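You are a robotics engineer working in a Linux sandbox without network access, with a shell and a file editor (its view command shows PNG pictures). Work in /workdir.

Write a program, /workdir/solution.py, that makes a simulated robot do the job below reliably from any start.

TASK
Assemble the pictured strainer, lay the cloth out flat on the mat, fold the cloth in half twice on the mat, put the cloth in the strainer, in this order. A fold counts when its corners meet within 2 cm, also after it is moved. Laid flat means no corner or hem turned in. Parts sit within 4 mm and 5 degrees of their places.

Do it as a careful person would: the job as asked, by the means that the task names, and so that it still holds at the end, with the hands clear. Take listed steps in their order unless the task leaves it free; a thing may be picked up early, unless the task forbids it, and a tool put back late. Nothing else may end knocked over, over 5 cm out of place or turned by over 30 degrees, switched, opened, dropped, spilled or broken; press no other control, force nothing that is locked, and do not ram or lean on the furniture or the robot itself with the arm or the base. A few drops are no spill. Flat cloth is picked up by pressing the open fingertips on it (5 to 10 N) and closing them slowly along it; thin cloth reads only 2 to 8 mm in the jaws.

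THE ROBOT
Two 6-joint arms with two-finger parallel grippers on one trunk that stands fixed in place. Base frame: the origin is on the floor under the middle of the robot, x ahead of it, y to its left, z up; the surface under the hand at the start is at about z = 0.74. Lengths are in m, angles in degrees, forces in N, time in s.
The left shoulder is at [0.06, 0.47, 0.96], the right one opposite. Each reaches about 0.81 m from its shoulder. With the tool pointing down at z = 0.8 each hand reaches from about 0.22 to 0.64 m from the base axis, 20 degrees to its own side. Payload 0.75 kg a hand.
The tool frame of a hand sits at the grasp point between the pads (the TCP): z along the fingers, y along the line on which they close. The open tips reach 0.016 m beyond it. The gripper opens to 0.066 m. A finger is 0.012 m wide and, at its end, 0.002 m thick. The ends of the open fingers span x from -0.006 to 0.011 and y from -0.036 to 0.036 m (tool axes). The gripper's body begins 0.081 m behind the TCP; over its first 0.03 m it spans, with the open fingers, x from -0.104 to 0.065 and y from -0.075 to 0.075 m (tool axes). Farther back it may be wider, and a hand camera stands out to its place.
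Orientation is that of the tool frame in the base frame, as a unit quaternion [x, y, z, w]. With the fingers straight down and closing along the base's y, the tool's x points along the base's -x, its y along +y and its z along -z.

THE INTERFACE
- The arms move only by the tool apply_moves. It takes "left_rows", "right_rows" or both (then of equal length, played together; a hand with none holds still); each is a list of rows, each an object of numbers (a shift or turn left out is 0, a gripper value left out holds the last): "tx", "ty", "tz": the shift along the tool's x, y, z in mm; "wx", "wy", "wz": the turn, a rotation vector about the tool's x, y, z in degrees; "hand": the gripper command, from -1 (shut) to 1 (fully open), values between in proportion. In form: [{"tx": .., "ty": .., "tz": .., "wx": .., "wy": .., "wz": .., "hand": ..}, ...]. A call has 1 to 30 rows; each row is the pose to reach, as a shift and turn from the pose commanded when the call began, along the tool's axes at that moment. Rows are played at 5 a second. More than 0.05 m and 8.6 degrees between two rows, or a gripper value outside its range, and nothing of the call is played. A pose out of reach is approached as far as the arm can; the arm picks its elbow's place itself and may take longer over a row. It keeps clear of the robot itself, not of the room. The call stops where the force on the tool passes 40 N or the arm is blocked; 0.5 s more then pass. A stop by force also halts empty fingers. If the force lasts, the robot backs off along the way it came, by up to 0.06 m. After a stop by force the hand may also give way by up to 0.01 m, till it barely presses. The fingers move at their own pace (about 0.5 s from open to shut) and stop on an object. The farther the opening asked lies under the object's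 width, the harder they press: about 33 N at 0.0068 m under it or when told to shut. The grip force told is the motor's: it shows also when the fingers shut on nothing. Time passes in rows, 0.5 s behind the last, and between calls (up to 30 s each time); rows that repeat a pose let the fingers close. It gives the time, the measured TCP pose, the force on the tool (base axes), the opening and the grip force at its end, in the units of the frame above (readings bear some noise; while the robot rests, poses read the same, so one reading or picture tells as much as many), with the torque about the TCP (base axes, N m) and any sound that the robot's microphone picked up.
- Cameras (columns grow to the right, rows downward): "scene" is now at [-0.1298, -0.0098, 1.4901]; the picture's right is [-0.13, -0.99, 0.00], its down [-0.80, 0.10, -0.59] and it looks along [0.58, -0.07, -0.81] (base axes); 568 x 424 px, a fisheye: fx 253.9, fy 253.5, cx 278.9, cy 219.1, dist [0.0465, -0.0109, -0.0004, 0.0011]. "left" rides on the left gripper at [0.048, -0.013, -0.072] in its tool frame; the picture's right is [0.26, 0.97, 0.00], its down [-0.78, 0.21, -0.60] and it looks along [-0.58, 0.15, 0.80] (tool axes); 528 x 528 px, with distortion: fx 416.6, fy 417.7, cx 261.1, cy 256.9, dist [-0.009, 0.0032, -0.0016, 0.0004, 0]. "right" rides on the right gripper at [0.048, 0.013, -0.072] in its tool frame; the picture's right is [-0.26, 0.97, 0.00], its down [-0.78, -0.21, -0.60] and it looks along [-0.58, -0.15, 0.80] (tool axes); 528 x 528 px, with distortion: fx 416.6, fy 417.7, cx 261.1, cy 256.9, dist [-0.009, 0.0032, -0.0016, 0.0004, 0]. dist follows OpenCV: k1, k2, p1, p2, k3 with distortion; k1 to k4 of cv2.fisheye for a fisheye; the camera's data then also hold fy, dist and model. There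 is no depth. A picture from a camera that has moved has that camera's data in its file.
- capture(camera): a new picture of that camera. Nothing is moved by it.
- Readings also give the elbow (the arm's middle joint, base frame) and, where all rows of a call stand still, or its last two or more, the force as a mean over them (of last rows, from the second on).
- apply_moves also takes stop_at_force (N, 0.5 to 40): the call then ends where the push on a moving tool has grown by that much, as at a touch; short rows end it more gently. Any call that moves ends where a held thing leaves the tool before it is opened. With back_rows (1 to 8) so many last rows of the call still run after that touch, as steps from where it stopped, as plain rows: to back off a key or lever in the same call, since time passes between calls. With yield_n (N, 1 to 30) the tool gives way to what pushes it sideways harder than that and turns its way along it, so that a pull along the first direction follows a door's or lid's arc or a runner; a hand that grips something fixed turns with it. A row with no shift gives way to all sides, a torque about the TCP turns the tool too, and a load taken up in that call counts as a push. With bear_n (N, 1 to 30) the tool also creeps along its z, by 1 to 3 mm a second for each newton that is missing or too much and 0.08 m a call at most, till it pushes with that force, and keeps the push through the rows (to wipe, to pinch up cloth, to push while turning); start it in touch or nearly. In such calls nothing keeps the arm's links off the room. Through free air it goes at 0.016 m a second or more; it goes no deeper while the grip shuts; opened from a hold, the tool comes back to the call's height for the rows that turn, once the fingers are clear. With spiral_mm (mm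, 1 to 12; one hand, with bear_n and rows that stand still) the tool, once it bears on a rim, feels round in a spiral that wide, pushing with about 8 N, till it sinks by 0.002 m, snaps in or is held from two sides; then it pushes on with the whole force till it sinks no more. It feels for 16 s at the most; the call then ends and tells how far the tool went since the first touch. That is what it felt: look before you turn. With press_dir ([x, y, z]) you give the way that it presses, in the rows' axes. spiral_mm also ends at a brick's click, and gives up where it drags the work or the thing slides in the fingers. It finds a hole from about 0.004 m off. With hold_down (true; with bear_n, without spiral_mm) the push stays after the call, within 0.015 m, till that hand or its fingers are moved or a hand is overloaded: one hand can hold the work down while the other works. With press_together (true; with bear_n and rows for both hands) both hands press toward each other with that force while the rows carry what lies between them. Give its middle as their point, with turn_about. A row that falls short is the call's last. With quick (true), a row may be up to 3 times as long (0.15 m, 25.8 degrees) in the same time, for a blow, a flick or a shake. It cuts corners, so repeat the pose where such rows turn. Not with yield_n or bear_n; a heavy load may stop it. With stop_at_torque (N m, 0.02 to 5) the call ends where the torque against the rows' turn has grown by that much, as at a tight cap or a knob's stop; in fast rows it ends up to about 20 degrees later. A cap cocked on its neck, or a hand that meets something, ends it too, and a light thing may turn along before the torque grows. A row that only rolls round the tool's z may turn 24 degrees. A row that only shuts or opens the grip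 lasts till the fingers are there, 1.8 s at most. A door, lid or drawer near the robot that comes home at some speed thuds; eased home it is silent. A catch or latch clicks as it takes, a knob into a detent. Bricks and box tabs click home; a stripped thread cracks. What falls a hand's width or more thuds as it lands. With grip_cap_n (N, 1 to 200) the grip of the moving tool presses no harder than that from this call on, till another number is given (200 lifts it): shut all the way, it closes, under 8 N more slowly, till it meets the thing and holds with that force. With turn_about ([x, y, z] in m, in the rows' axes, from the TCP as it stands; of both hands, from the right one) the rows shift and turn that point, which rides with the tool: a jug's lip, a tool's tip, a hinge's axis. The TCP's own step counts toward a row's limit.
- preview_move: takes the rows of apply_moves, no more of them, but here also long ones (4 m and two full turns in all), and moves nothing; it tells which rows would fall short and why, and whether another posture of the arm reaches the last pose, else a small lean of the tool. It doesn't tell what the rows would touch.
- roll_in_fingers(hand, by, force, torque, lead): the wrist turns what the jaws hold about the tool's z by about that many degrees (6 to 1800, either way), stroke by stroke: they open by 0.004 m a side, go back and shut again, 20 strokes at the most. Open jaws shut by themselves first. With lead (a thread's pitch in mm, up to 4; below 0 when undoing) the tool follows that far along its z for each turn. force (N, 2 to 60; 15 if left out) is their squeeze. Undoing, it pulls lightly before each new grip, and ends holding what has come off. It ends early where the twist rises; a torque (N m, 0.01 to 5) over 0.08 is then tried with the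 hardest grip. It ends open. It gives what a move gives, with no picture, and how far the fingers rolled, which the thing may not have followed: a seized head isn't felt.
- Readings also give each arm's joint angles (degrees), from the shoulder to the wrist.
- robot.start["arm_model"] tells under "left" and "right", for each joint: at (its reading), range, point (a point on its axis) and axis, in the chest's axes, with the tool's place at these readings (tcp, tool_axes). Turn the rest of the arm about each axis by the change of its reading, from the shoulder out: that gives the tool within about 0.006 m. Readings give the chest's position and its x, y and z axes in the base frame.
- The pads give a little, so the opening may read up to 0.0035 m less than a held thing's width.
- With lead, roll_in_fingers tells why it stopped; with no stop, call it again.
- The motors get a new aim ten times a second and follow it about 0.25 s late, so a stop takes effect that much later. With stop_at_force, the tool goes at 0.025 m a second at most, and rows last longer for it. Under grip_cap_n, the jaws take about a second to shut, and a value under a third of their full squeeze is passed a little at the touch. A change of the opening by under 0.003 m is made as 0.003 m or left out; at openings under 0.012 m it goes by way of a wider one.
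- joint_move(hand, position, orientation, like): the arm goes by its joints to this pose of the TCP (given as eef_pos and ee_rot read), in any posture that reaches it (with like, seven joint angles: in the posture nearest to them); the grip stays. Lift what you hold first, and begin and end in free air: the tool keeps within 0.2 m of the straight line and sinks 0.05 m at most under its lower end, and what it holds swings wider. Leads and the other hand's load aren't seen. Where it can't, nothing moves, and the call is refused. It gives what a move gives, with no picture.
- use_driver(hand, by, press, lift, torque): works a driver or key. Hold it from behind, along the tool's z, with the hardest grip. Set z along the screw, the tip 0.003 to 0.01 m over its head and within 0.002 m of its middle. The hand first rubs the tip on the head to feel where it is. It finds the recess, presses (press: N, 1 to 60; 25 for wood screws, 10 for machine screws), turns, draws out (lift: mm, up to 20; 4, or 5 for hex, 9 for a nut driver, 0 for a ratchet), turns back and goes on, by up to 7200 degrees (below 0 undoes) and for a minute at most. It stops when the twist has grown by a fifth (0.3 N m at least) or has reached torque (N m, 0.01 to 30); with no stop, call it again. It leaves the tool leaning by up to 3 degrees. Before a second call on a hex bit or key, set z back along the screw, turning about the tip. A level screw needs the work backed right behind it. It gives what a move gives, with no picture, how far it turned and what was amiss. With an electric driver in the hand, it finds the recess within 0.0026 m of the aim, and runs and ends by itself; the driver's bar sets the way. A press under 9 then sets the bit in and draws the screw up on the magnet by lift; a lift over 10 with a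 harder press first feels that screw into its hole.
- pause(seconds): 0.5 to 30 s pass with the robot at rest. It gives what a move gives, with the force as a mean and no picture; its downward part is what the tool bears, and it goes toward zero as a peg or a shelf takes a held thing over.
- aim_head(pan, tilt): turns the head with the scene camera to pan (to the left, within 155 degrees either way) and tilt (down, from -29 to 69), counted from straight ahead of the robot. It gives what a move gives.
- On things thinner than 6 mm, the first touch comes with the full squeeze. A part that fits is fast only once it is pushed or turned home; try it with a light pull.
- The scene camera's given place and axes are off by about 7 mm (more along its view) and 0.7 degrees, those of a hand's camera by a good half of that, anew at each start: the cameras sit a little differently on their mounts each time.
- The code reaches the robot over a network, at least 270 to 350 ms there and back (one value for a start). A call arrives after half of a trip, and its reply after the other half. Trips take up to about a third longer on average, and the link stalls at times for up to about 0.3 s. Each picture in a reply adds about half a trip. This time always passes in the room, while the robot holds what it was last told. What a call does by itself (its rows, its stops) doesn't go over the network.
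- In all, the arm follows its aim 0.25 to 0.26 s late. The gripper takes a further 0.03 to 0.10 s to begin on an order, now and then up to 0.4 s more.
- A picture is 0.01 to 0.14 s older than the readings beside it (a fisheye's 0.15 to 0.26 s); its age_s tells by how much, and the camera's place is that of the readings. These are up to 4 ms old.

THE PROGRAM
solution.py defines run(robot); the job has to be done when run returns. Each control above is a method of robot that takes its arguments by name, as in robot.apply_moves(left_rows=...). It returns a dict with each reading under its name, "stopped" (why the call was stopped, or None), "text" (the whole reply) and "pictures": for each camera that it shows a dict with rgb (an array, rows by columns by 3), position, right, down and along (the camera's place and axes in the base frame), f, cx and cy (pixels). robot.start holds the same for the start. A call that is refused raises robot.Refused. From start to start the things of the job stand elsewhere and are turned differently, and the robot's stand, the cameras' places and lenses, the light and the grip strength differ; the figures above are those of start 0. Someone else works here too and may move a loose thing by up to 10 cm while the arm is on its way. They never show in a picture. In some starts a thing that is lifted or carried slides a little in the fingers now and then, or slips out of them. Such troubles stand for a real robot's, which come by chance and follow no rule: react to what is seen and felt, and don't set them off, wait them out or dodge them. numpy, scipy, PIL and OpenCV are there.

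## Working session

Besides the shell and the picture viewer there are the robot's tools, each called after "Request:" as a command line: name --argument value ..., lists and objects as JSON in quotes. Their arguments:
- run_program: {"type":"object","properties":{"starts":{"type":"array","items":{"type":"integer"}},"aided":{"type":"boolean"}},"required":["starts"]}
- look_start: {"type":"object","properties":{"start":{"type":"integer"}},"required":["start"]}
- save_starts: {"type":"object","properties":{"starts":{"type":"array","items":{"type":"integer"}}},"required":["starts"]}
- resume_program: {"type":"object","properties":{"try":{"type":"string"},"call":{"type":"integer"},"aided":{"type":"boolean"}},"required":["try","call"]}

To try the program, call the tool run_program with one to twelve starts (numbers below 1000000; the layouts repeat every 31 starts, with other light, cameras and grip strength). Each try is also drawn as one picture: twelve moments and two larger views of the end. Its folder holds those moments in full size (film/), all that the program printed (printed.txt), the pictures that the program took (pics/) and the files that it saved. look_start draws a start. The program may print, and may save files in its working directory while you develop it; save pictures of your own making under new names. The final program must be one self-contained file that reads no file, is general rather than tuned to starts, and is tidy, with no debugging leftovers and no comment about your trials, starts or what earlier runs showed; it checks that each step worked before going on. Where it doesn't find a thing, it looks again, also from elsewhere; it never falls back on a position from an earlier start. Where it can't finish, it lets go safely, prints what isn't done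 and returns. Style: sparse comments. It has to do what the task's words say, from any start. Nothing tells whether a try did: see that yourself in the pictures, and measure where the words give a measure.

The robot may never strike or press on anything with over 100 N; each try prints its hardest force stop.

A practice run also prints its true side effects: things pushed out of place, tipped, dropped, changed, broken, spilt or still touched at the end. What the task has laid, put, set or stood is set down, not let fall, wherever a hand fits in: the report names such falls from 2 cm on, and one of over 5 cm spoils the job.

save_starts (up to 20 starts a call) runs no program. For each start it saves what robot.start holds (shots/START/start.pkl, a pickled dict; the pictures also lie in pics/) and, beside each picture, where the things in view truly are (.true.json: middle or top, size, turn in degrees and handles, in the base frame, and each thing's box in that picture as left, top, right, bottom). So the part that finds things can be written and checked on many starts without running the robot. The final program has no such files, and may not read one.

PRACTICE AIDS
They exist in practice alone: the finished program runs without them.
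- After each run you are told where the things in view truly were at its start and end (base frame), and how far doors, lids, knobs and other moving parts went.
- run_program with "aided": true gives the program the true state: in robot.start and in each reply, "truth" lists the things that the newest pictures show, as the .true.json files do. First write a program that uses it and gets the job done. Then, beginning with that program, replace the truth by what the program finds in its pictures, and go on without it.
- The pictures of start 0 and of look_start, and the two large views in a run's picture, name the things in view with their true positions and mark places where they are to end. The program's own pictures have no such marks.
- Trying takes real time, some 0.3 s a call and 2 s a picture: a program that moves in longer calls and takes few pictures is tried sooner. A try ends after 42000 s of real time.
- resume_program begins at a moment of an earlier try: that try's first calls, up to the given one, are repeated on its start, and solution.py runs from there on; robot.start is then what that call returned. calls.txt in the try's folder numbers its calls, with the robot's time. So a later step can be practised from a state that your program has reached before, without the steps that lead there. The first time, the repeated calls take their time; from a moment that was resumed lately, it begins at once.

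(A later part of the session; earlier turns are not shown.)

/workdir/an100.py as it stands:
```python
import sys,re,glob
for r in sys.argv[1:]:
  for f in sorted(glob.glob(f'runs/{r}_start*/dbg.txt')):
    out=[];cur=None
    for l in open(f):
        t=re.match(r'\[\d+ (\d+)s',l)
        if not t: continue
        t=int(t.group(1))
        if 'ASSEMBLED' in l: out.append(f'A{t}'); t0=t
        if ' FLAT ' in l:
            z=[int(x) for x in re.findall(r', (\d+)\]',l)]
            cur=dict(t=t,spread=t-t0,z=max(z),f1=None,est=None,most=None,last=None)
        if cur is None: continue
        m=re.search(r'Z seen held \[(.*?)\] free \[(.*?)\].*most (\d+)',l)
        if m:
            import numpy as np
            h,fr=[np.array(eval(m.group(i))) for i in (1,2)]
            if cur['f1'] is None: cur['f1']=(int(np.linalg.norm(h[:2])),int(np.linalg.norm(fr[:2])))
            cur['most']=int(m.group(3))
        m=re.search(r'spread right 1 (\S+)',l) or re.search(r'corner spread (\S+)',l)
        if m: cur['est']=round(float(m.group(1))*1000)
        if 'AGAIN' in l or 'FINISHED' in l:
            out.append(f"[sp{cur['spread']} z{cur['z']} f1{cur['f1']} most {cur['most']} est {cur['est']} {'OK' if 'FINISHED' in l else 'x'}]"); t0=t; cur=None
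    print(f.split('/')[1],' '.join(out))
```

Request:
run_program --starts '[289,290,291,292,293,294,310,311,312,313,314,315]' --aided true

```text
start 289: the program ran to its end; ended at 1119 s after 595 calls; force stops 0; side effects: none; picture: runs/078_start289/film.png
truly, at the start (base frame, m): bearer rail middle [0.553, -0.378, 0.757], turned -89.0 degrees; bearer rail middle [0.626, -0.403, 0.757], turned -81.0 degrees; bearer rail middle [0.718, -0.412, 0.757], turned 87.0 degrees; strainer middle [0.389, 0.314, 0.758], turned 0.0 degrees; cloth middle [0.626, 0.264, 0.758], its own corners [[0.682, 0.347, 0.741], [0.649, 0.247, 0.741], [0.588, 0.17, 0.761], [0.64, 0.342, 0.743]], 25% lying open; mat top [0.453, -0.05, 0.744], turned 90.0 degrees; strain sieve top [0.389, 0.314, 0.751], turned 0.0 degrees
truly, at the end (base frame, m): bearer rail middle [0.324, -0.376, 0.791], turned -90.0 degrees; bearer rail middle [0.398, -0.376, 0.791], turned -90.0 degrees; bearer rail middle [0.473, -0.376, 0.791], turned 90.0 degrees; strainer middle [0.399, -0.376, 0.809], turned -90.0 degrees; cloth middle [0.395, -0.378, 0.808], its own corners [[0.326, -0.427, 0.813], [0.322, -0.431, 0.811], [0.321, -0.432, 0.805], [0.321, -0.431, 0.803]], 25% lying open; mat top [0.453, -0.05, 0.744], turned 90.0 degrees; strain sieve top [0.399, -0.376, 0.802], turned -90.0 degrees; stoneware dish middle [0.398, -0.375, 0.765], turned -90.0 degrees

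start 290: the program ran to its end; ended at 1162 s after 599 calls; force stops 0; side effects: none; picture: runs/078_start290/film.png
truly, at the start (base frame, m): bearer rail middle [0.549, -0.354, 0.757], turned 88.0 degrees; bearer rail middle [0.602, -0.261, 0.757], turned -95.0 degrees; bearer rail middle [0.673, -0.314, 0.757], turned -93.0 degrees; strainer middle [0.38, 0.384, 0.758], turned -85.0 degrees; cloth middle [0.591, 0.354, 0.762], its own corners [[0.643, 0.438, 0.741], [0.62, 0.342, 0.741], [0.57, 0.251, 0.743], [0.612, 0.408, 0.742]], 23% lying open; mat top [0.453, 0.05, 0.744], turned 90.0 degrees; strain sieve top [0.38, 0.384, 0.751], turned -85.0 degrees; stoneware dish middle [0.398, -0.275, 0.765], turned -90.0 degrees
truly, at the end (base frame, m): bearer rail middle [0.323, -0.274, 0.791], turned 90.0 degrees; bearer rail middle [0.398, -0.274, 0.791], turned -90.0 degrees; bearer rail middle [0.473, -0.275, 0.791], turned -90.0 degrees; strainer middle [0.398, -0.274, 0.809], turned -90.0 degrees; cloth middle [0.392, -0.274, 0.808], its own corners [[0.324, -0.33, 0.812], [0.313, -0.32, 0.808], [0.314, -0.323, 0.808], [0.324, -0.326, 0.814]], 25% lying open; mat top [0.453, 0.05, 0.744], turned 90.0 degrees; strain sieve top [0.398, -0.274, 0.802], turned -90.0 degrees; stoneware dish middle [0.398, -0.275, 0.765], turned -90.0 degrees

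start 291: the program ran to its end; ended at 1318 s after 664 calls; force stops 0; side effects: none; picture: runs/078_start291/film.png
truly, at the start (base frame, m): bearer rail middle [0.561, -0.265, 0.757], turned -93.0 degrees; bearer rail middle [0.609, -0.263, 0.757], turned -88.0 degrees; bearer rail middle [0.651, -0.279, 0.757], turned -91.0 degrees; strainer middle [0.383, 0.339, 0.758], turned -87.0 degrees; cloth middle [0.575, 0.386, 0.759], its own corners [[0.629, 0.477, 0.741], [0.615, 0.379, 0.741], [0.563, 0.301, 0.741], [0.611, 0.422, 0.762]], 26% lying open; mat top [0.453, 0.05, 0.744], turned 90.0 degrees; strain sieve top [0.383, 0.339, 0.751], turned -87.0 degrees; stoneware dish middle [0.398, -0.275, 0.765], turned -90.0 degrees
truly, at the end (base frame, m): bearer rail middle [0.323, -0.275, 0.791], turned -90.0 degrees; bearer rail middle [0.398, -0.275, 0.791], turned -90.0 degrees; bearer rail middle [0.472, -0.275, 0.791], turned -90.0 degrees; strainer middle [0.398, -0.276, 0.809], turned -90.0 degrees; cloth middle [0.408, 0.033, 0.748], its own corners [[0.472, 0.17, 0.753], [0.472, -0.098, 0.76], [0.475, -0.102, 0.749], [0.461, 0.169, 0.748]], 50% lying open; mat top [0.453, 0.05, 0.744], turned 90.0 degrees; strain sieve top [0.398, -0.276, 0.802], turned -90.0 degrees; stoneware dish middle [0.398, -0.275, 0.765], turned -90.0 degrees

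start 292: the program ran to its end; ended at 1308 s after 611 calls; force stops 0; side effects: none; picture: runs/078_start292/film.png
truly, at the start (base frame, m): bearer rail middle [0.658, -0.268, 0.757], turned -90.0 degrees; bearer rail middle [0.561, -0.333, 0.757], turned -94.0 degrees; bearer rail middle [0.731, -0.298, 0.757], turned -85.0 degrees; strainer middle [0.388, 0.343, 0.758], turned -87.0 degrees; cloth middle [0.601, 0.318, 0.76], its own corners [[0.666, 0.401, 0.741], [0.634, 0.313, 0.741], [0.578, 0.258, 0.741], [0.609, 0.375, 0.766]], 25% lying open; mat top [0.453, 0.05, 0.744], turned 90.0 degrees; strain sieve top [0.388, 0.343, 0.751], turned -87.0 degrees
truly, at the end (base frame, m): bearer rail middle [0.397, -0.275, 0.791], turned -90.0 degrees; bearer rail middle [0.322, -0.274, 0.791], turned -90.0 degrees; bearer rail middle [0.472, -0.276, 0.791], turned -90.0 degrees; strainer middle [0.397, -0.276, 0.809], turned -90.0 degrees; cloth middle [0.448, 0.037, 0.746], its own corners [[0.318, 0.157, 0.755], [0.308, -0.094, 0.752], [0.567, -0.105, 0.759], [0.586, 0.168, 0.75]], 95% lying open; mat top [0.453, 0.05, 0.744], turned 90.0 degrees; strain sieve top [0.397, -0.276, 0.802], turned -90.0 degrees; leaflet middle [0.794, 0.128, 0.873], turned -95.0 degrees; stoneware dish middle [0.398, -0.275, 0.765], turned -90.0 degrees

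start 293: the program ran to its end; ended at 990 s after 509 calls; force stops 0; side effects: none; picture: runs/078_start293/film.png
truly, at the start (base frame, m): bearer rail middle [0.566, -0.297, 0.757], turned -89.0 degrees; bearer rail middle [0.612, -0.285, 0.757], turned -88.0 degrees; bearer rail middle [0.657, -0.26, 0.757], turned -87.0 degrees; strainer middle [0.379, 0.383, 0.758], turned 1.0 degrees; cloth middle [0.571, 0.336, 0.757], its own corners [[0.643, 0.421, 0.741], [0.642, 0.331, 0.744], [0.532, 0.228, 0.742], [0.58, 0.382, 0.762]], 27% lying open; mat top [0.453, 0.05, 0.744], turned 90.0 degrees; strain sieve top [0.379, 0.383, 0.751], turned 1.0 degrees; stoneware dish middle [0.398, -0.275, 0.765], turned -90.0 degrees
truly, at the end (base frame, m): bearer rail middle [0.323, -0.274, 0.791], turned -90.0 degrees; bearer rail middle [0.398, -0.274, 0.791], turned -90.0 degrees; bearer rail middle [0.472, -0.274, 0.791], turned -90.0 degrees; strainer middle [0.398, -0.273, 0.809], turned -90.0 degrees; cloth middle [0.389, -0.266, 0.807], its own corners [[0.331, -0.331, 0.814], [0.322, -0.333, 0.806], [0.319, -0.329, 0.806], [0.333, -0.336, 0.809]], 26% lying open; mat top [0.453, 0.05, 0.744], turned 90.0 degrees; strain sieve top [0.398, -0.273, 0.802], turned -90.0 degrees; stoneware dish middle [0.398, -0.275, 0.765], turned -90.0 degrees

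start 294: the program ran to its end; ended at 1376 s after 682 calls; force stops 0; side effects: none; picture: runs/078_start294/film.png
truly, at the start (base frame, m): bearer rail middle [0.557, -0.347, 0.757], turned -93.0 degrees; bearer rail middle [0.614, -0.312, 0.757], turned -91.0 degrees; bearer rail middle [0.648, -0.32, 0.757], turned -90.0 degrees; strainer middle [0.375, 0.356, 0.758], turned -86.0 degrees; cloth middle [0.566, 0.329, 0.757], its own corners [[0.644, 0.415, 0.741], [0.633, 0.318, 0.746], [0.521, 0.264, 0.741], [0.547, 0.348, 0.784]], 30% lying open; mat top [0.453, 0.0, 0.744], turned 90.0 degrees; strain sieve top [0.375, 0.356, 0.751], turned -86.0 degrees
truly, at the end (base frame, m): bearer rail middle [0.323, -0.324, 0.791], turned -90.0 degrees; bearer rail middle [0.398, -0.325, 0.791], turned -90.0 degrees; bearer rail middle [0.473, -0.325, 0.791], turned -90.0 degrees; strainer middle [0.398, -0.325, 0.809], turned -90.0 degrees; cloth middle [0.392, -0.328, 0.807], its own corners [[0.323, -0.385, 0.811], [0.325, -0.392, 0.803], [0.323, -0.391, 0.804], [0.321, -0.388, 0.811]], 26% lying open; mat top [0.453, 0.0, 0.744], turned 90.0 degrees; strain sieve top [0.398, -0.325, 0.802], turned -90.0 degrees; stoneware dish middle [0.398, -0.325, 0.765], turned -90.0 degrees

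start 310: the program ran to its end; ended at 607 s after 323 calls; force stops 0; side effects: none; picture: runs/078_start310/film.png
truly, at the start (base frame, m): bearer rail middle [0.568, -0.399, 0.757], turned -91.0 degrees; bearer rail middle [0.756, -0.447, 0.757], turned -93.0 degrees; bearer rail middle [0.659, -0.173, 0.757], turned -86.0 degrees; strainer middle [0.387, 0.274, 0.758], turned -86.0 degrees; cloth middle [0.605, 0.208, 0.757], its own corners [[0.647, 0.301, 0.741], [0.632, 0.202, 0.741], [0.604, 0.084, 0.748], [0.618, 0.283, 0.747]], 27% lying open; mat top [0.453, -0.05, 0.744], turned 90.0 degrees; strain sieve top [0.387, 0.274, 0.751], turned -86.0 degrees
truly, at the end (base frame, m): bearer rail middle [0.361, -0.575, 0.791], turned -118.0 degrees; bearer rail middle [0.464, -0.388, 0.783], turned -97.0 degrees; bearer rail middle [0.427, -0.609, 0.791], turned -118.0 degrees; strainer middle [0.387, 0.274, 0.758], turned -86.0 degrees; cloth middle [0.605, 0.208, 0.757], its own corners [[0.647, 0.301, 0.741], [0.632, 0.202, 0.741], [0.604, 0.084, 0.748], [0.618, 0.283, 0.747]], 27% lying open; mat top [0.453, -0.05, 0.744], turned 90.0 degrees; strain sieve top [0.387, 0.274, 0.751], turned -86.0 degrees; stoneware dish middle [0.426, -0.61, 0.765], turned -118.0 degrees
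Stopped because a rail could not be set into its notches. Not done: assemble the strainer, lay the cloth flat, fold the cloth twice, put the cloth in the strainer.

start 311: the program ran to its end; ended at 1313 s after 687 calls; force stops 0; side effects: none; picture: runs/078_start311/film.png
truly, at the start (base frame, m): bearer rail middle [0.558, -0.252, 0.757], turned -96.0 degrees; bearer rail middle [0.716, -0.315, 0.757], turned -87.0 degrees; bearer rail middle [0.633, -0.25, 0.757], turned -81.0 degrees; strainer middle [0.381, 0.395, 0.758], turned -84.0 degrees; cloth middle [0.584, 0.402, 0.755], its own corners [[0.677, 0.468, 0.742], [0.644, 0.372, 0.741], [0.53, 0.336, 0.741], [0.572, 0.469, 0.774]], 31% lying open; mat top [0.453, 0.1, 0.744], turned 90.0 degrees; strain sieve top [0.381, 0.395, 0.751], turned -84.0 degrees; stoneware dish middle [0.398, -0.225, 0.765], turned -90.0 degrees; leaflet middle [0.819, 0.089, 0.873], turned -89.0 degrees
truly, at the end (base frame, m): bearer rail middle [0.322, -0.224, 0.791], turned -90.0 degrees; bearer rail middle [0.398, -0.224, 0.791], turned -90.0 degrees; bearer rail middle [0.473, -0.224, 0.791], turned 90.0 degrees; strainer middle [0.398, -0.224, 0.809], turned -90.0 degrees; cloth middle [0.432, 0.079, 0.746], its own corners [[0.558, -0.058, 0.759], [0.292, -0.054, 0.745], [0.299, 0.22, 0.745], [0.572, 0.211, 0.748]], 99% lying open; mat top [0.453, 0.1, 0.744], turned 90.0 degrees; strain sieve top [0.398, -0.224, 0.802], turned -90.0 degrees; stoneware dish middle [0.398, -0.225, 0.765], turned -90.0 degrees

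start 312: the program ran to its end; ended at 1342 s after 674 calls; force stops 0; side effects: none; picture: runs/078_start312/film.png
truly, at the start (base frame, m): bearer rail middle [0.565, -0.299, 0.757], turned -91.0 degrees; bearer rail middle [0.603, -0.27, 0.757], turned -90.0 degrees; bearer rail middle [0.685, -0.237, 0.757], turned -92.0 degrees; strainer middle [0.386, 0.444, 0.758], turned -179.0 degrees; cloth middle [0.571, 0.336, 0.757], its own corners [[0.643, 0.421, 0.741], [0.642, 0.331, 0.744], [0.532, 0.228, 0.742], [0.58, 0.382, 0.762]], 27% lying open; mat top [0.453, 0.05, 0.744], turned 90.0 degrees; strain sieve top [0.386, 0.444, 0.751], turned -179.0 degrees
truly, at the end (base frame, m): bearer rail middle [0.324, -0.276, 0.791], turned -90.0 degrees; bearer rail middle [0.399, -0.276, 0.791], turned -90.0 degrees; bearer rail middle [0.474, -0.276, 0.791], turned -90.0 degrees; strainer middle [0.399, -0.276, 0.809], turned 90.0 degrees; cloth middle [0.494, 0.016, 0.75], its own corners [[0.427, -0.154, 0.744], [0.57, -0.067, 0.747], [0.586, 0.132, 0.752], [0.349, 0.104, 0.745]], 70% lying open; mat top [0.453, 0.05, 0.744], turned 90.0 degrees; stoneware dish middle [0.398, -0.275, 0.765], turned -90.0 degrees

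start 313: the program ran to its end; ended at 949 s after 497 calls; force stops 0; side effects: none; picture: runs/078_start313/film.png
truly, at the start (base frame, m): bearer rail middle [0.552, -0.363, 0.757], turned -89.0 degrees; bearer rail middle [0.601, -0.381, 0.757], turned -90.0 degrees; bearer rail middle [0.692, -0.368, 0.757], turned -91.0 degrees; strainer middle [0.378, 0.307, 0.758], turned 7.0 degrees; cloth middle [0.599, 0.244, 0.757], its own corners [[0.668, 0.329, 0.741], [0.64, 0.242, 0.741], [0.576, 0.154, 0.741], [0.602, 0.232, 0.781]], 29% lying open; mat top [0.453, -0.05, 0.744], turned 90.0 degrees; strain sieve top [0.378, 0.307, 0.751], turned 7.0 degrees; stoneware dish middle [0.398, -0.375, 0.765], turned -90.0 degrees
truly, at the end (base frame, m): bearer rail middle [0.323, -0.374, 0.791], turned -90.0 degrees; bearer rail middle [0.397, -0.374, 0.791], turned -90.0 degrees; bearer rail middle [0.472, -0.374, 0.791], turned -90.0 degrees; strainer middle [0.397, -0.375, 0.809], turned -90.0 degrees; cloth middle [0.392, -0.373, 0.806], its own corners [[0.326, -0.434, 0.813], [0.327, -0.439, 0.805], [0.322, -0.433, 0.806], [0.323, -0.436, 0.803]], 26% lying open; mat top [0.453, -0.05, 0.744], turned 90.0 degrees; strain sieve top [0.397, -0.375, 0.802], turned -90.0 degrees; stoneware dish middle [0.398, -0.375, 0.765], turned -90.0 degrees

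start 314: the program ran to its end; ended at 1063 s after 535 calls; force stops 0; side effects: none; picture: runs/078_start314/film.png
truly, at the start (base frame, m): bearer rail middle [0.549, -0.298, 0.757], turned -89.0 degrees; bearer rail middle [0.6, -0.284, 0.757], turned -87.0 degrees; bearer rail middle [0.706, -0.346, 0.757], turned -76.0 degrees; strainer middle [0.381, 0.453, 0.758], turned 7.0 degrees; cloth middle [0.604, 0.359, 0.758], its own corners [[0.682, 0.435, 0.741], [0.678, 0.334, 0.741], [0.567, 0.3, 0.741], [0.618, 0.408, 0.765]], 28% lying open; mat top [0.453, 0.05, 0.744], turned 90.0 degrees; strain sieve top [0.381, 0.453, 0.751], turned 7.0 degrees; stoneware dish middle [0.398, -0.275, 0.765], turned -90.0 degrees; leaflet middle [0.728, 0.028, 0.873], turned -90.0 degrees
truly, at the end (base frame, m): bearer rail middle [0.324, -0.275, 0.791], turned -90.0 degrees; bearer rail middle [0.398, -0.275, 0.791], turned -90.0 degrees; bearer rail middle [0.472, -0.275, 0.791], turned -90.0 degrees; strainer middle [0.398, -0.274, 0.809], turned -90.0 degrees; cloth middle [0.393, -0.267, 0.806], its own corners [[0.32, -0.317, 0.813], [0.32, -0.328, 0.805], [0.323, -0.327, 0.804], [0.326, -0.329, 0.803]], 26% lying open; mat top [0.453, 0.05, 0.744], turned 90.0 degrees; strain sieve top [0.398, -0.274, 0.802], turned -90.0 degrees; stoneware dish middle [0.398, -0.275, 0.765], turned -90.0 degrees

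start 315: the program ran to its end; ended at 1328 s after 680 calls; force stops 0; side effects: none; picture: runs/078_start315/film.png
truly, at the start (base frame, m): bearer rail middle [0.554, -0.361, 0.757], turned -89.0 degrees; bearer rail middle [0.635, -0.386, 0.757], turned -93.0 degrees; bearer rail middle [0.71, -0.41, 0.757], turned 96.0 degrees; strainer middle [0.372, 0.295, 0.758], turned -94.0 degrees; cloth middle [0.617, 0.239, 0.763], its own corners [[0.661, 0.328, 0.741], [0.643, 0.229, 0.741], [0.601, 0.123, 0.746], [0.646, 0.312, 0.765]], 22% lying open; mat top [0.453, -0.05, 0.744], turned 90.0 degrees; strain sieve top [0.372, 0.295, 0.751], turned -94.0 degrees; stoneware dish middle [0.398, -0.375, 0.765], turned -90.0 degrees
truly, at the end (base frame, m): bearer rail middle [0.323, -0.374, 0.791], turned -90.0 degrees; bearer rail middle [0.398, -0.375, 0.791], turned -90.0 degrees; bearer rail middle [0.473, -0.374, 0.791], turned 90.0 degrees; strainer middle [0.398, -0.374, 0.809], turned -90.0 degrees; cloth middle [0.44, 0.056, 0.747], its own corners [[0.308, 0.122, 0.757], [0.326, 0.142, 0.743], [0.593, 0.093, 0.749], [0.579, 0.098, 0.756]], 51% lying open; mat top [0.453, -0.05, 0.744], turned 90.0 degrees; strain sieve top [0.398, -0.374, 0.802], turned -90.0 degrees; stoneware dish middle [0.398, -0.375, 0.765], turned -90.0 degrees
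```

```bash
cd /workdir; sort -k3 -n /tmp/memlog.txt | head -1; python3 an100.py 078; python3 an104.py 078 | sed 's/078_start//'; for s in 291 292 294 311 312 315; do echo == $s; grep -E "AGAIN|FINISHED|FAILED|OVERTIME|TROUBLE|spread |STOPPED|folded\?" runs/078_start$s/dbg.txt | cut -c1-100; done
```

```text
07:43:09 2790 1193
078_start289 A348 [sp354 z9 f1(2, 3) most 11 est 8 OK]
078_start290 A373 [sp398 z10 f1(1, 3) most 15 est 17 OK]
078_start291 A307 [sp276 z12 f1(7, 6) most 274 est None x]
078_start292 A340 [sp533 z11 f1(29, 24) most 273 est None x]
078_start293 A322 [sp255 z11 f1(5, 3) most 15 est 16 OK]
078_start294 A332
078_start310 
078_start311 A439
078_start312 A339 [sp414 z8 f1(2, 5) most 68 est None x]
078_start313 A330 [sp252 z11 f1(0, 2) most 10 est 7 OK]
078_start314 A336 [sp318 z12 f1(5, 3) most 16 est 9 OK]
078_start315 A396 [sp702 z12 f1(25, 14) most 286 est None x]
289 [  5.5 -10.5  11.5] over [-12 -12] rel [ 2 -6] pat: held [-3  9] free [-2  2] h-f [ 2 -4] 13 | end ('[-4, -4, -2]', '[0, -1, 2]', '[3, 2, 8]', '11')
290 [  9.5 -11.   14.5] over [-21   7] rel [-10  12] pat: held [-8  5] free [2 0] h-f [-10  12] 20 | end ('[0, -4, -2]', '[-1, 3, 0]', '[10, -7, 5]', '15')
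293 [  7. -10.  13.] over [-19  -1] rel [-9  8] pat: held [-5  4] free [ 4 -3] h-f [-9  8] 17 | end ('[2, -5, -5]', '[-3, 4, 0]', '[11, -3, 5]', '15')
294 [ 7.  -9.   4.5] over [  0 -10] rel [ 6 -1] pat: held [-2  8] free [2 2] h-f [ 5 -2] 9 | end 
312 [ 7.  -6.5  8.5] over [-15   3] rel [-4 11] pat: held [-4  3] free [-1  4] h-f [-4 11] 16 | end 
313 [ 5.  -8.5  9.5] over [-14  -6] rel [-2  3] pat: held [-4  7] free [0 0] h-f [0 4] 11 | end ('[1, -5, -8]', '[-1, 3, 3]', '[4, -2, 4]', '10')
314 [ 5.5 -6.5 16.5] over [-14  -6] rel [4 0] pat: held [-6 14] free [1 2] h-f [6 4] 19 | end ('[0, -11, -8]', '[-3, 2, 1]', '[-4, 6, 5]', '16')
[-14.  -6.  -2.   3.  -4.   7.   1.   2.   0.   4.] [-13.6  -3.6  -1.9   3.9  -4.6   7.1   0.9   1.   -1.4   4.7] [6.3 6.4 5.8 6.2 1.8 3.4 1.9 2.1 5.9 5.7]
== 291
[341 624s p67] folded? 1 0.539 [276.  70. 295. 175.] 0.0453
[341 624s p67] AGAIN 0
[386 727s p71] STOPPED stopped in row 4 (left hand): the held thing left the tool; the commanded pos
[664 1317s p97] folded? 1 0.5228 [277. 140. 278. 131.] 0.012
[664 1317s p97] OVERTIME
== 292
[454 920s p72] folded? 1 0.5729 [273. 148. 287. 150.] 0.0051
[454 920s p72] AGAIN 0
[532 1105s p77] STOPPED stopped in row 28 (right hand): the held thing left the tool; the commanded 
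[611 1308s p87] OVERTIME
== 294
[256 474s p53] STOPPED stopped in row 3 (right hand): the held thing left the tool; the commanded po
[532 1070s p86] folded? 1 0.5308 [277. 140. 276. 137.] 0.0031
[550 1111s p88] folded? 1 0.5353 [136. 288. 136. 281.] 0.0036
[554 1118s p89] spread left 3 0.0007 0.009 11
[558 1124s p90] spread left 0 0.0007 0.015 0
[600 1203s p96] folded? 1 0.2714 [141. 139. 140. 142.] 0.0114
[624 1255s p98] folded? 2 0.276 [142. 144. 140. 141.] 0.0127
[626 1260s p99] folded? 2 0.276 [142. 144. 140. 141.] 0.0127
[645 1292s p101] folded? 2 0.2738 [143. 141. 139. 139.] 0.0053
[682 1375s p104] folded? 2 0.2829 [139. 145. 141. 142.] 0.0106
[682 1375s p104] OVERTIME
== 311
[88 156s p27] STOPPED stopped in row 3 (right hand): the held thing left the tool; the commanded pos
[365 624s p66] TROUBLE Failed("the hands do not reach the cloth's place") ['open_out', 'lay_out', 'l
[536 987s p81] TROUBLE Failed("the hands do not reach the cloth's place") ['open_out', 'lay_out', 'l
[601 1126s p93] STOPPED stopped in row 4 (left hand): the held thing left the tool; the commanded po
[672 1282s p103] TROUBLE Failed("the hands do not reach the cloth's corners") ['square_up', 'smooth_
[687 1312s p105] OVERTIME
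== 312
[348 663s p63] TROUBLE Failed("the hands do not reach the cloth's corners") ['square_up', 'smooth_si
[415 800s p76] folded? 1 0.5311 [273. 135. 286. 139.] 0.0062
[434 838s p78] folded? 1 0.5172 [134. 279. 131. 278.] 0.0056
[437 844s p79] spread left 3 0.0014 0.009 7
[441 851s p80] spread left 0 0.0045 0.015 0
[484 925s p86] folded? 1 0.276 [139. 137. 146. 143.] 0.0086
[507 973s p88] folded? 2 0.268 [138. 136. 147. 138.] 0.0098
[509 977s p89] folded? 2 0.268 [138. 136. 147. 138.] 0.0098
[529 1013s p91] folded? 2 0.2771 [141. 138. 141. 145.] 0.0071
[564 1088s p94] folded? 2 0.2153 [134. 113. 146. 112.] 0.0193
[564 1088s p94] AGAIN 0
[674 1341s p102] OVERTIME
== 315
[334 596s p65] STOPPED stopped in row 4 (left hand): the held thing left the tool; the commanded pos
[581 1138s p88] folded? 1 0.5361 [275. 143. 293. 132.] 0.0144
[600 1178s p90] folded? 1 0.538 [132. 281. 141. 293.] 0.0085
[603 1183s p91] spread left 3 0.0182 0.009 11
[607 1189s p92] spread left 0 0.0316 0.015 0
[635 1245s p94] folded? 1 0.5346 [132. 277. 142. 289.] 0.0074
[650 1275s p96] folded? 1 0.5301 [132. 278. 138. 289.] 0.0067
[653 1280s p97] spread left 3 0.016 0.027 11
[657 1286s p98] spread left 0 0.0007 0.027 0
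[680 1327s p101] folded? 1 0.5244 [126. 278. 143. 288.] 0.0072
[680 1327s p101] AGAIN 0
[680 1327s p101] OVERTIME
```

```bash
cd /workdir && grep -vE "calib|errors|^ |legs|go |fit " runs/078_start310/dbg.txt | cut -c1-150 | head -90
```

```text
[0 0s p0] VARIANT {}
[5 7s p1] mat 0.862 [ 0.47  -0.055  0.744] 0.0
[44 88s p19] dish 0.8965 1.0 [ 0.4044 -0.3751  0.74  ] 0.2024 [{'name': 'stoneware dish', 'centre': [0.398, -0.375, 0.765], 'size': [0.24, 0.24, 0.05]
[48 98s p21] rail 0.9984 0.9818 [ 0.5735 -0.398   0.756 ] -0.4982 [-0.  0.  1.]
[48 98s p21] rail 0.9804 0.9926 [ 0.763  -0.4463  0.756 ] -2.5067 [-0. -0.  1.]
[48 98s p21] rail 0.9656 0.9735 [ 0.6642 -0.1724  0.756 ] 4.016 [-0.  0.  1.]
[48 98s p21] true rails [([0.568, -0.399, 0.757], -91.0), ([0.756, -0.447, 0.757], -93.0), ([0.659, -0.173, 0.757], -86.0)]
[51 110s p22] rail again 1.0 [ 0.5 -0.  -0.   0.   0.  -0. ]
[51 110s p22] grasp [ 0.574  -0.398   0.7635] [ 0. -0. -1.] 0.028
[57 117s p22] at grasp [-0.   0.1  0.1 -0.   0.2 -0.2] 0.0279 0.028
[58 118s p22] gripped 0.015 [ 0.7  0.6  0.2  0.2  0.  -0.2]
[64 128s p24] side dish 2 0.8961 [-0.5  0.9  0.  -0.  -0.  -0. ]
[64 128s p24] held 0.6512 [-0.7  0.3  0.6 -0.4 -0.4  0.1]
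[65 129s p24] eased 0.023 1 [-1.   0.4 20.6 -0.2  0.1 -0.1]
[66 130s p24] eased 0.0195 1 [-1.8 -0.  18.5 -0.   0.5 -0. ]
[67 131s p24] eased 0.016 1 [ 1.5  0.  16.4  0.1 -0.3  0. ]
[68 132s p24] eased 0.013 1 [ 0.6 -0.3 14.2  0.1 -0.4 -0.2]
[69 133s p24] eased 0.0105 1 [-1.3 -0.9 11.8 -0.1  0.  -0. ]
[70 134s p24] eased 0.0055 1 [-0.3  0.2  7.1 -0.   0.   0.4]
[71 136s p24] eased 0.0021 1 [ 0.3  0.3  3.6 -0.  -0.   0.3]
[72 136s p24] eased -0.001 1 [ 0.6  0.6  0.5 -0.   0.1  0.2]
[79 145s p26] side dish 2 0.9691 [ 0.2  0.1 -0.  -0.  -0.  -0. ]
[79 145s p26] inspect 0.9167 [ 0.1  1.  -0.   0.1  1.   0. ] 0.0013
[82 150s p27] rail again 0.8421 [-0.3  0.2 -0.   0.  -0.  -0.1]
[82 150s p27] grasp [ 0.661  -0.174   0.7635] [ 0.3827  0.2346 -0.8936] 0.0331
[88 158s p27] at grasp [ 0.8 -0.8  0.6  0.3  0.  -0.5] 0.033 0.0331
[89 159s p27] gripped 0.015 [-0.7 -1.1 -1.9  0.1  0.4 -0.4]
[95 168s p29] side dish 2 0.883 [ 0.1 -0.1  0.  -0.  -0.   0. ]
[95 168s p29] held 0.863 [ 0.5 -0.2  1.8  0.3 -0.3  0.4]
[96 171s p29] eased 0.023 1 [ 0.4  0.6 23.6  0.1  0.   0. ]
[97 172s p29] eased 0.0195 1 [-0.  -0.2 19.4 -0.  -0.   0.1]
[98 173s p29] eased 0.016 1 [-0.6 -0.4 15.8 -0.1 -0.  -0.1]
[99 174s p29] eased 0.013 1 [-0.7 -0.3 12.1 -0.2  0.   0.1]
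[100 175s p29] eased 0.0105 1 [-0.1  0.5  9.8  0.   0.3 -0.2]
[101 176s p29] eased 0.0055 1 [ 1.3  0.2  5.9 -0.1  0.  -0.1]
[102 177s p29] eased 0.0009 1 [ 1.5  0.1  3.4 -0.  -0.1  0. ]
[103 179s p29] eased 0.0004 4 [ 1.4 -0.1  3.2  0.  -0.3 -0.2]
[104 180s p29] eased -0.001 1 [ 1.5 -0.1  3.2  0.  -0.3 -0.2]
[105 184s p29] eased 0.0002 4 [ 0.8 -0.5  0.  -0.1  0.1  0.3]
[112 191s p31] side dish 2 0.9278 [-0.1  0.2  0.  -0.  -0.  -0. ]
[112 191s p31] inspect 0.8971 [ 0.3  0.1 -0.3  0.2 -2.6  0.4] 0.0022
[115 196s p32] rail again 0.9 [-0.6 -0.6 -0.   0.  -0.  -0.1]
[115 196s p32] grasp [ 0.7577 -0.4467  0.7651] [ 0.6421 -0.0287 -0.766 ] 0.0345
[120 203s p32] at grasp [ 0.3  0.3 -0.2  0.   0.1  0.2] 0.035 0.0345
[121 204s p32] gripped 0.0211 [-0.1 -0.2 -1.   0.1  0.3 -0. ]
[121 204s p32] stand 0.01 [ 0.6391  0.0014 -0.7691] [ 0.6692 -0.3942  0.7642]
[123 209s p32] stood 0.0211 [-0.1 -0.1 -0.   0.   0.  -0.1]
[128 215s p33] rail again 1.0 [ 1.5  0.7 -0.   0.  -0.  -0.3]
[128 215s p33] grasp [ 0.674  -0.3933  0.7633] [ 0.2079 -0.001  -0.9781] 0.031
[131 219s p33] at grasp [-0.1 -0.6  0.5 -0.   0.  -0.3] 0.031 0.031
[132 220s p33] gripped 0.015 [ 0.8 -1.1  0.5 -0.2 -0.3 -0.3]
[133 222s p33] STOPPED stopped in row 3 (right hand): the held thing left the tool; the commanded pose is now the measured one
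[142 234s p35] dish 0.8681 1.0 [ 0.4043 -0.3751  0.74  ] 0.1733 [{'name': 'stoneware dish', 'centre': [0.398, -0.375, 0.765], 'size': [0.24, 0.24, 0.0
[146 244s p37] rail 0.9514 0.944 [ 0.7095 -0.394   0.748 ] -1.2415 [ 0.9998 -0.0217  0.    ]
[146 244s p37] true rails [([0.324, -0.374, 0.791], -90.0), ([0.704, -0.395, 0.748], -91.0), ([0.398, -0.375, 0.791], -90.0)]
[149 256s p38] rail again 1.0 [-0.5 -0.9 -0.   0.  -0.  -0.1]
[149 256s p38] grasp [ 0.7065 -0.3949  0.7618] [ 0.3419 -0.008  -0.9397] 0.0325
[154 262s p38] at grasp [-1.6  1.3 -0.3  0.2  0.2 -0.1] 0.033 0.0325
[155 263s p38] gripped 0.015 [ 2.   1.6  4.7  0.3 -0.4 -0. ]
[158 271s p38] meeting 0.06 45 90 -90 0
[165 283s p38] at grasp [0.7 0.5 1.4 0.1 0.3 0.3] 0.0361 0.036
[166 284s p38] gripped 0.015 [ 1.3 -0.7  1.4  0.  -0.4 -0.3]
[175 301s p38] stood True 0.015 [-0.4  0.8 -1.3  0.1  0.  -0.3]
[180 314s p38] grasp [ 0.3679 -0.0296  0.7675] [ 0.  0. -1.] 0.028
[185 320s p38] at grasp [ 0.9  0.4  0.8  0.3 -0.  -0.4] 0.0279 0.028
[186 322s p38] gripped 0.015 [ 0.9  0.3  0.3  0.3 -0.  -0.4]
[192 334s p40] side dish 2 0.0595 [-10.  -18.7  -0.    0.   -0.    3.4]
[192 334s p40] held 0.8723 [-0.6  6.1 -0.2  0.7 -0.2  0.6]
[193 336s p40] eased 0.023 1 [-0.4 18.4 26.1  1.  -0.6  1.8]
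[194 337s p40] eased 0.0195 1 [-1.1  4.2 17.4 -0.3  0.1  0.6]
[195 338s p40] eased 0.016 1 [ 0.1  0.4 16.   0.  -0.1  0.2]
[196 340s p40] eased 0.013 1 [ 0.4 -0.8 14.1  0.  -0.1  0.2]
[197 340s p40] eased 0.0105 1 [ 0.9 -1.  12.   0.  -0.2 -0.3]
[198 342s p40] eased 0.0055 1 [ 0.7 -1.6  7.3 -0.2  0.  -0.1]
[199 343s p40] eased 0.0023 1 [ 0.2 -2.   3.3 -0.2 -0.  -0.2]
[200 344s p40] eased -0.001 1 [-0.  -2.5  0.2 -0.2  0.  -0.2]
[207 351s p42] side dish 2 0.0577 [ -0.5 -29.8   0.   -0.    0.   -0.2]
[207 351s p42] inspect 0.2311 [ -6.2   3.    5.2  -2.  -17.3   2.1] 0.0212
[212 360s p44] dish 0.5369 1.0 [ 0.4266 -0.6322  0.74  ] -30.1386 [{'name': 'stoneware dish', 'centre': [0.419, -0.632, 0.765], 'size': [0.24, 0.24, 0
[216 371s p46] rail 0.9746 0.619 [ 0.4781 -0.3698  0.756 ] 1.0563 [ 0. -0.  1.]
[216 371s p46] true rails [([0.356, -0.593, 0.791], -120.0), ([0.472, -0.371, 0.757], -90.0), ([0.419, -0.633, 0.791], -120.0)]
[219 383s p47] rail again 0.8333 [ 0.2 -0.9 -0.   0.  -0.  -0.5]
[219 383s p47] grasp [ 0.4783 -0.3707  0.7635] [-0. -0. -1.] 0.028
[222 387s p47] at grasp [-0.5  0.3 -0.3  0.  -0.2 -0.4] 0.0279 0.028
[223 388s p47] gripped 0.015 [-0.6  0.2 -0.8  0.  -0.2 -0.4]
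[225 392s p47] TROUBLE Traceback (most recent call last):
<run_path>.Failed: the left hand does not get to see the dish

[236 412s p49] dish 0.5474 0.8148 [ 0.4333 -0.61    0.74  ] -27.8223 [{'name': 'stoneware dish', 'centre': [0.426, -0.61, 0.765], 'size': [0.24, 0.24,
[240 423s p51] rail 0.7151 0.0 [ 0.468 -1.018  0.756] -90.0 [0. 0. 1.]
```

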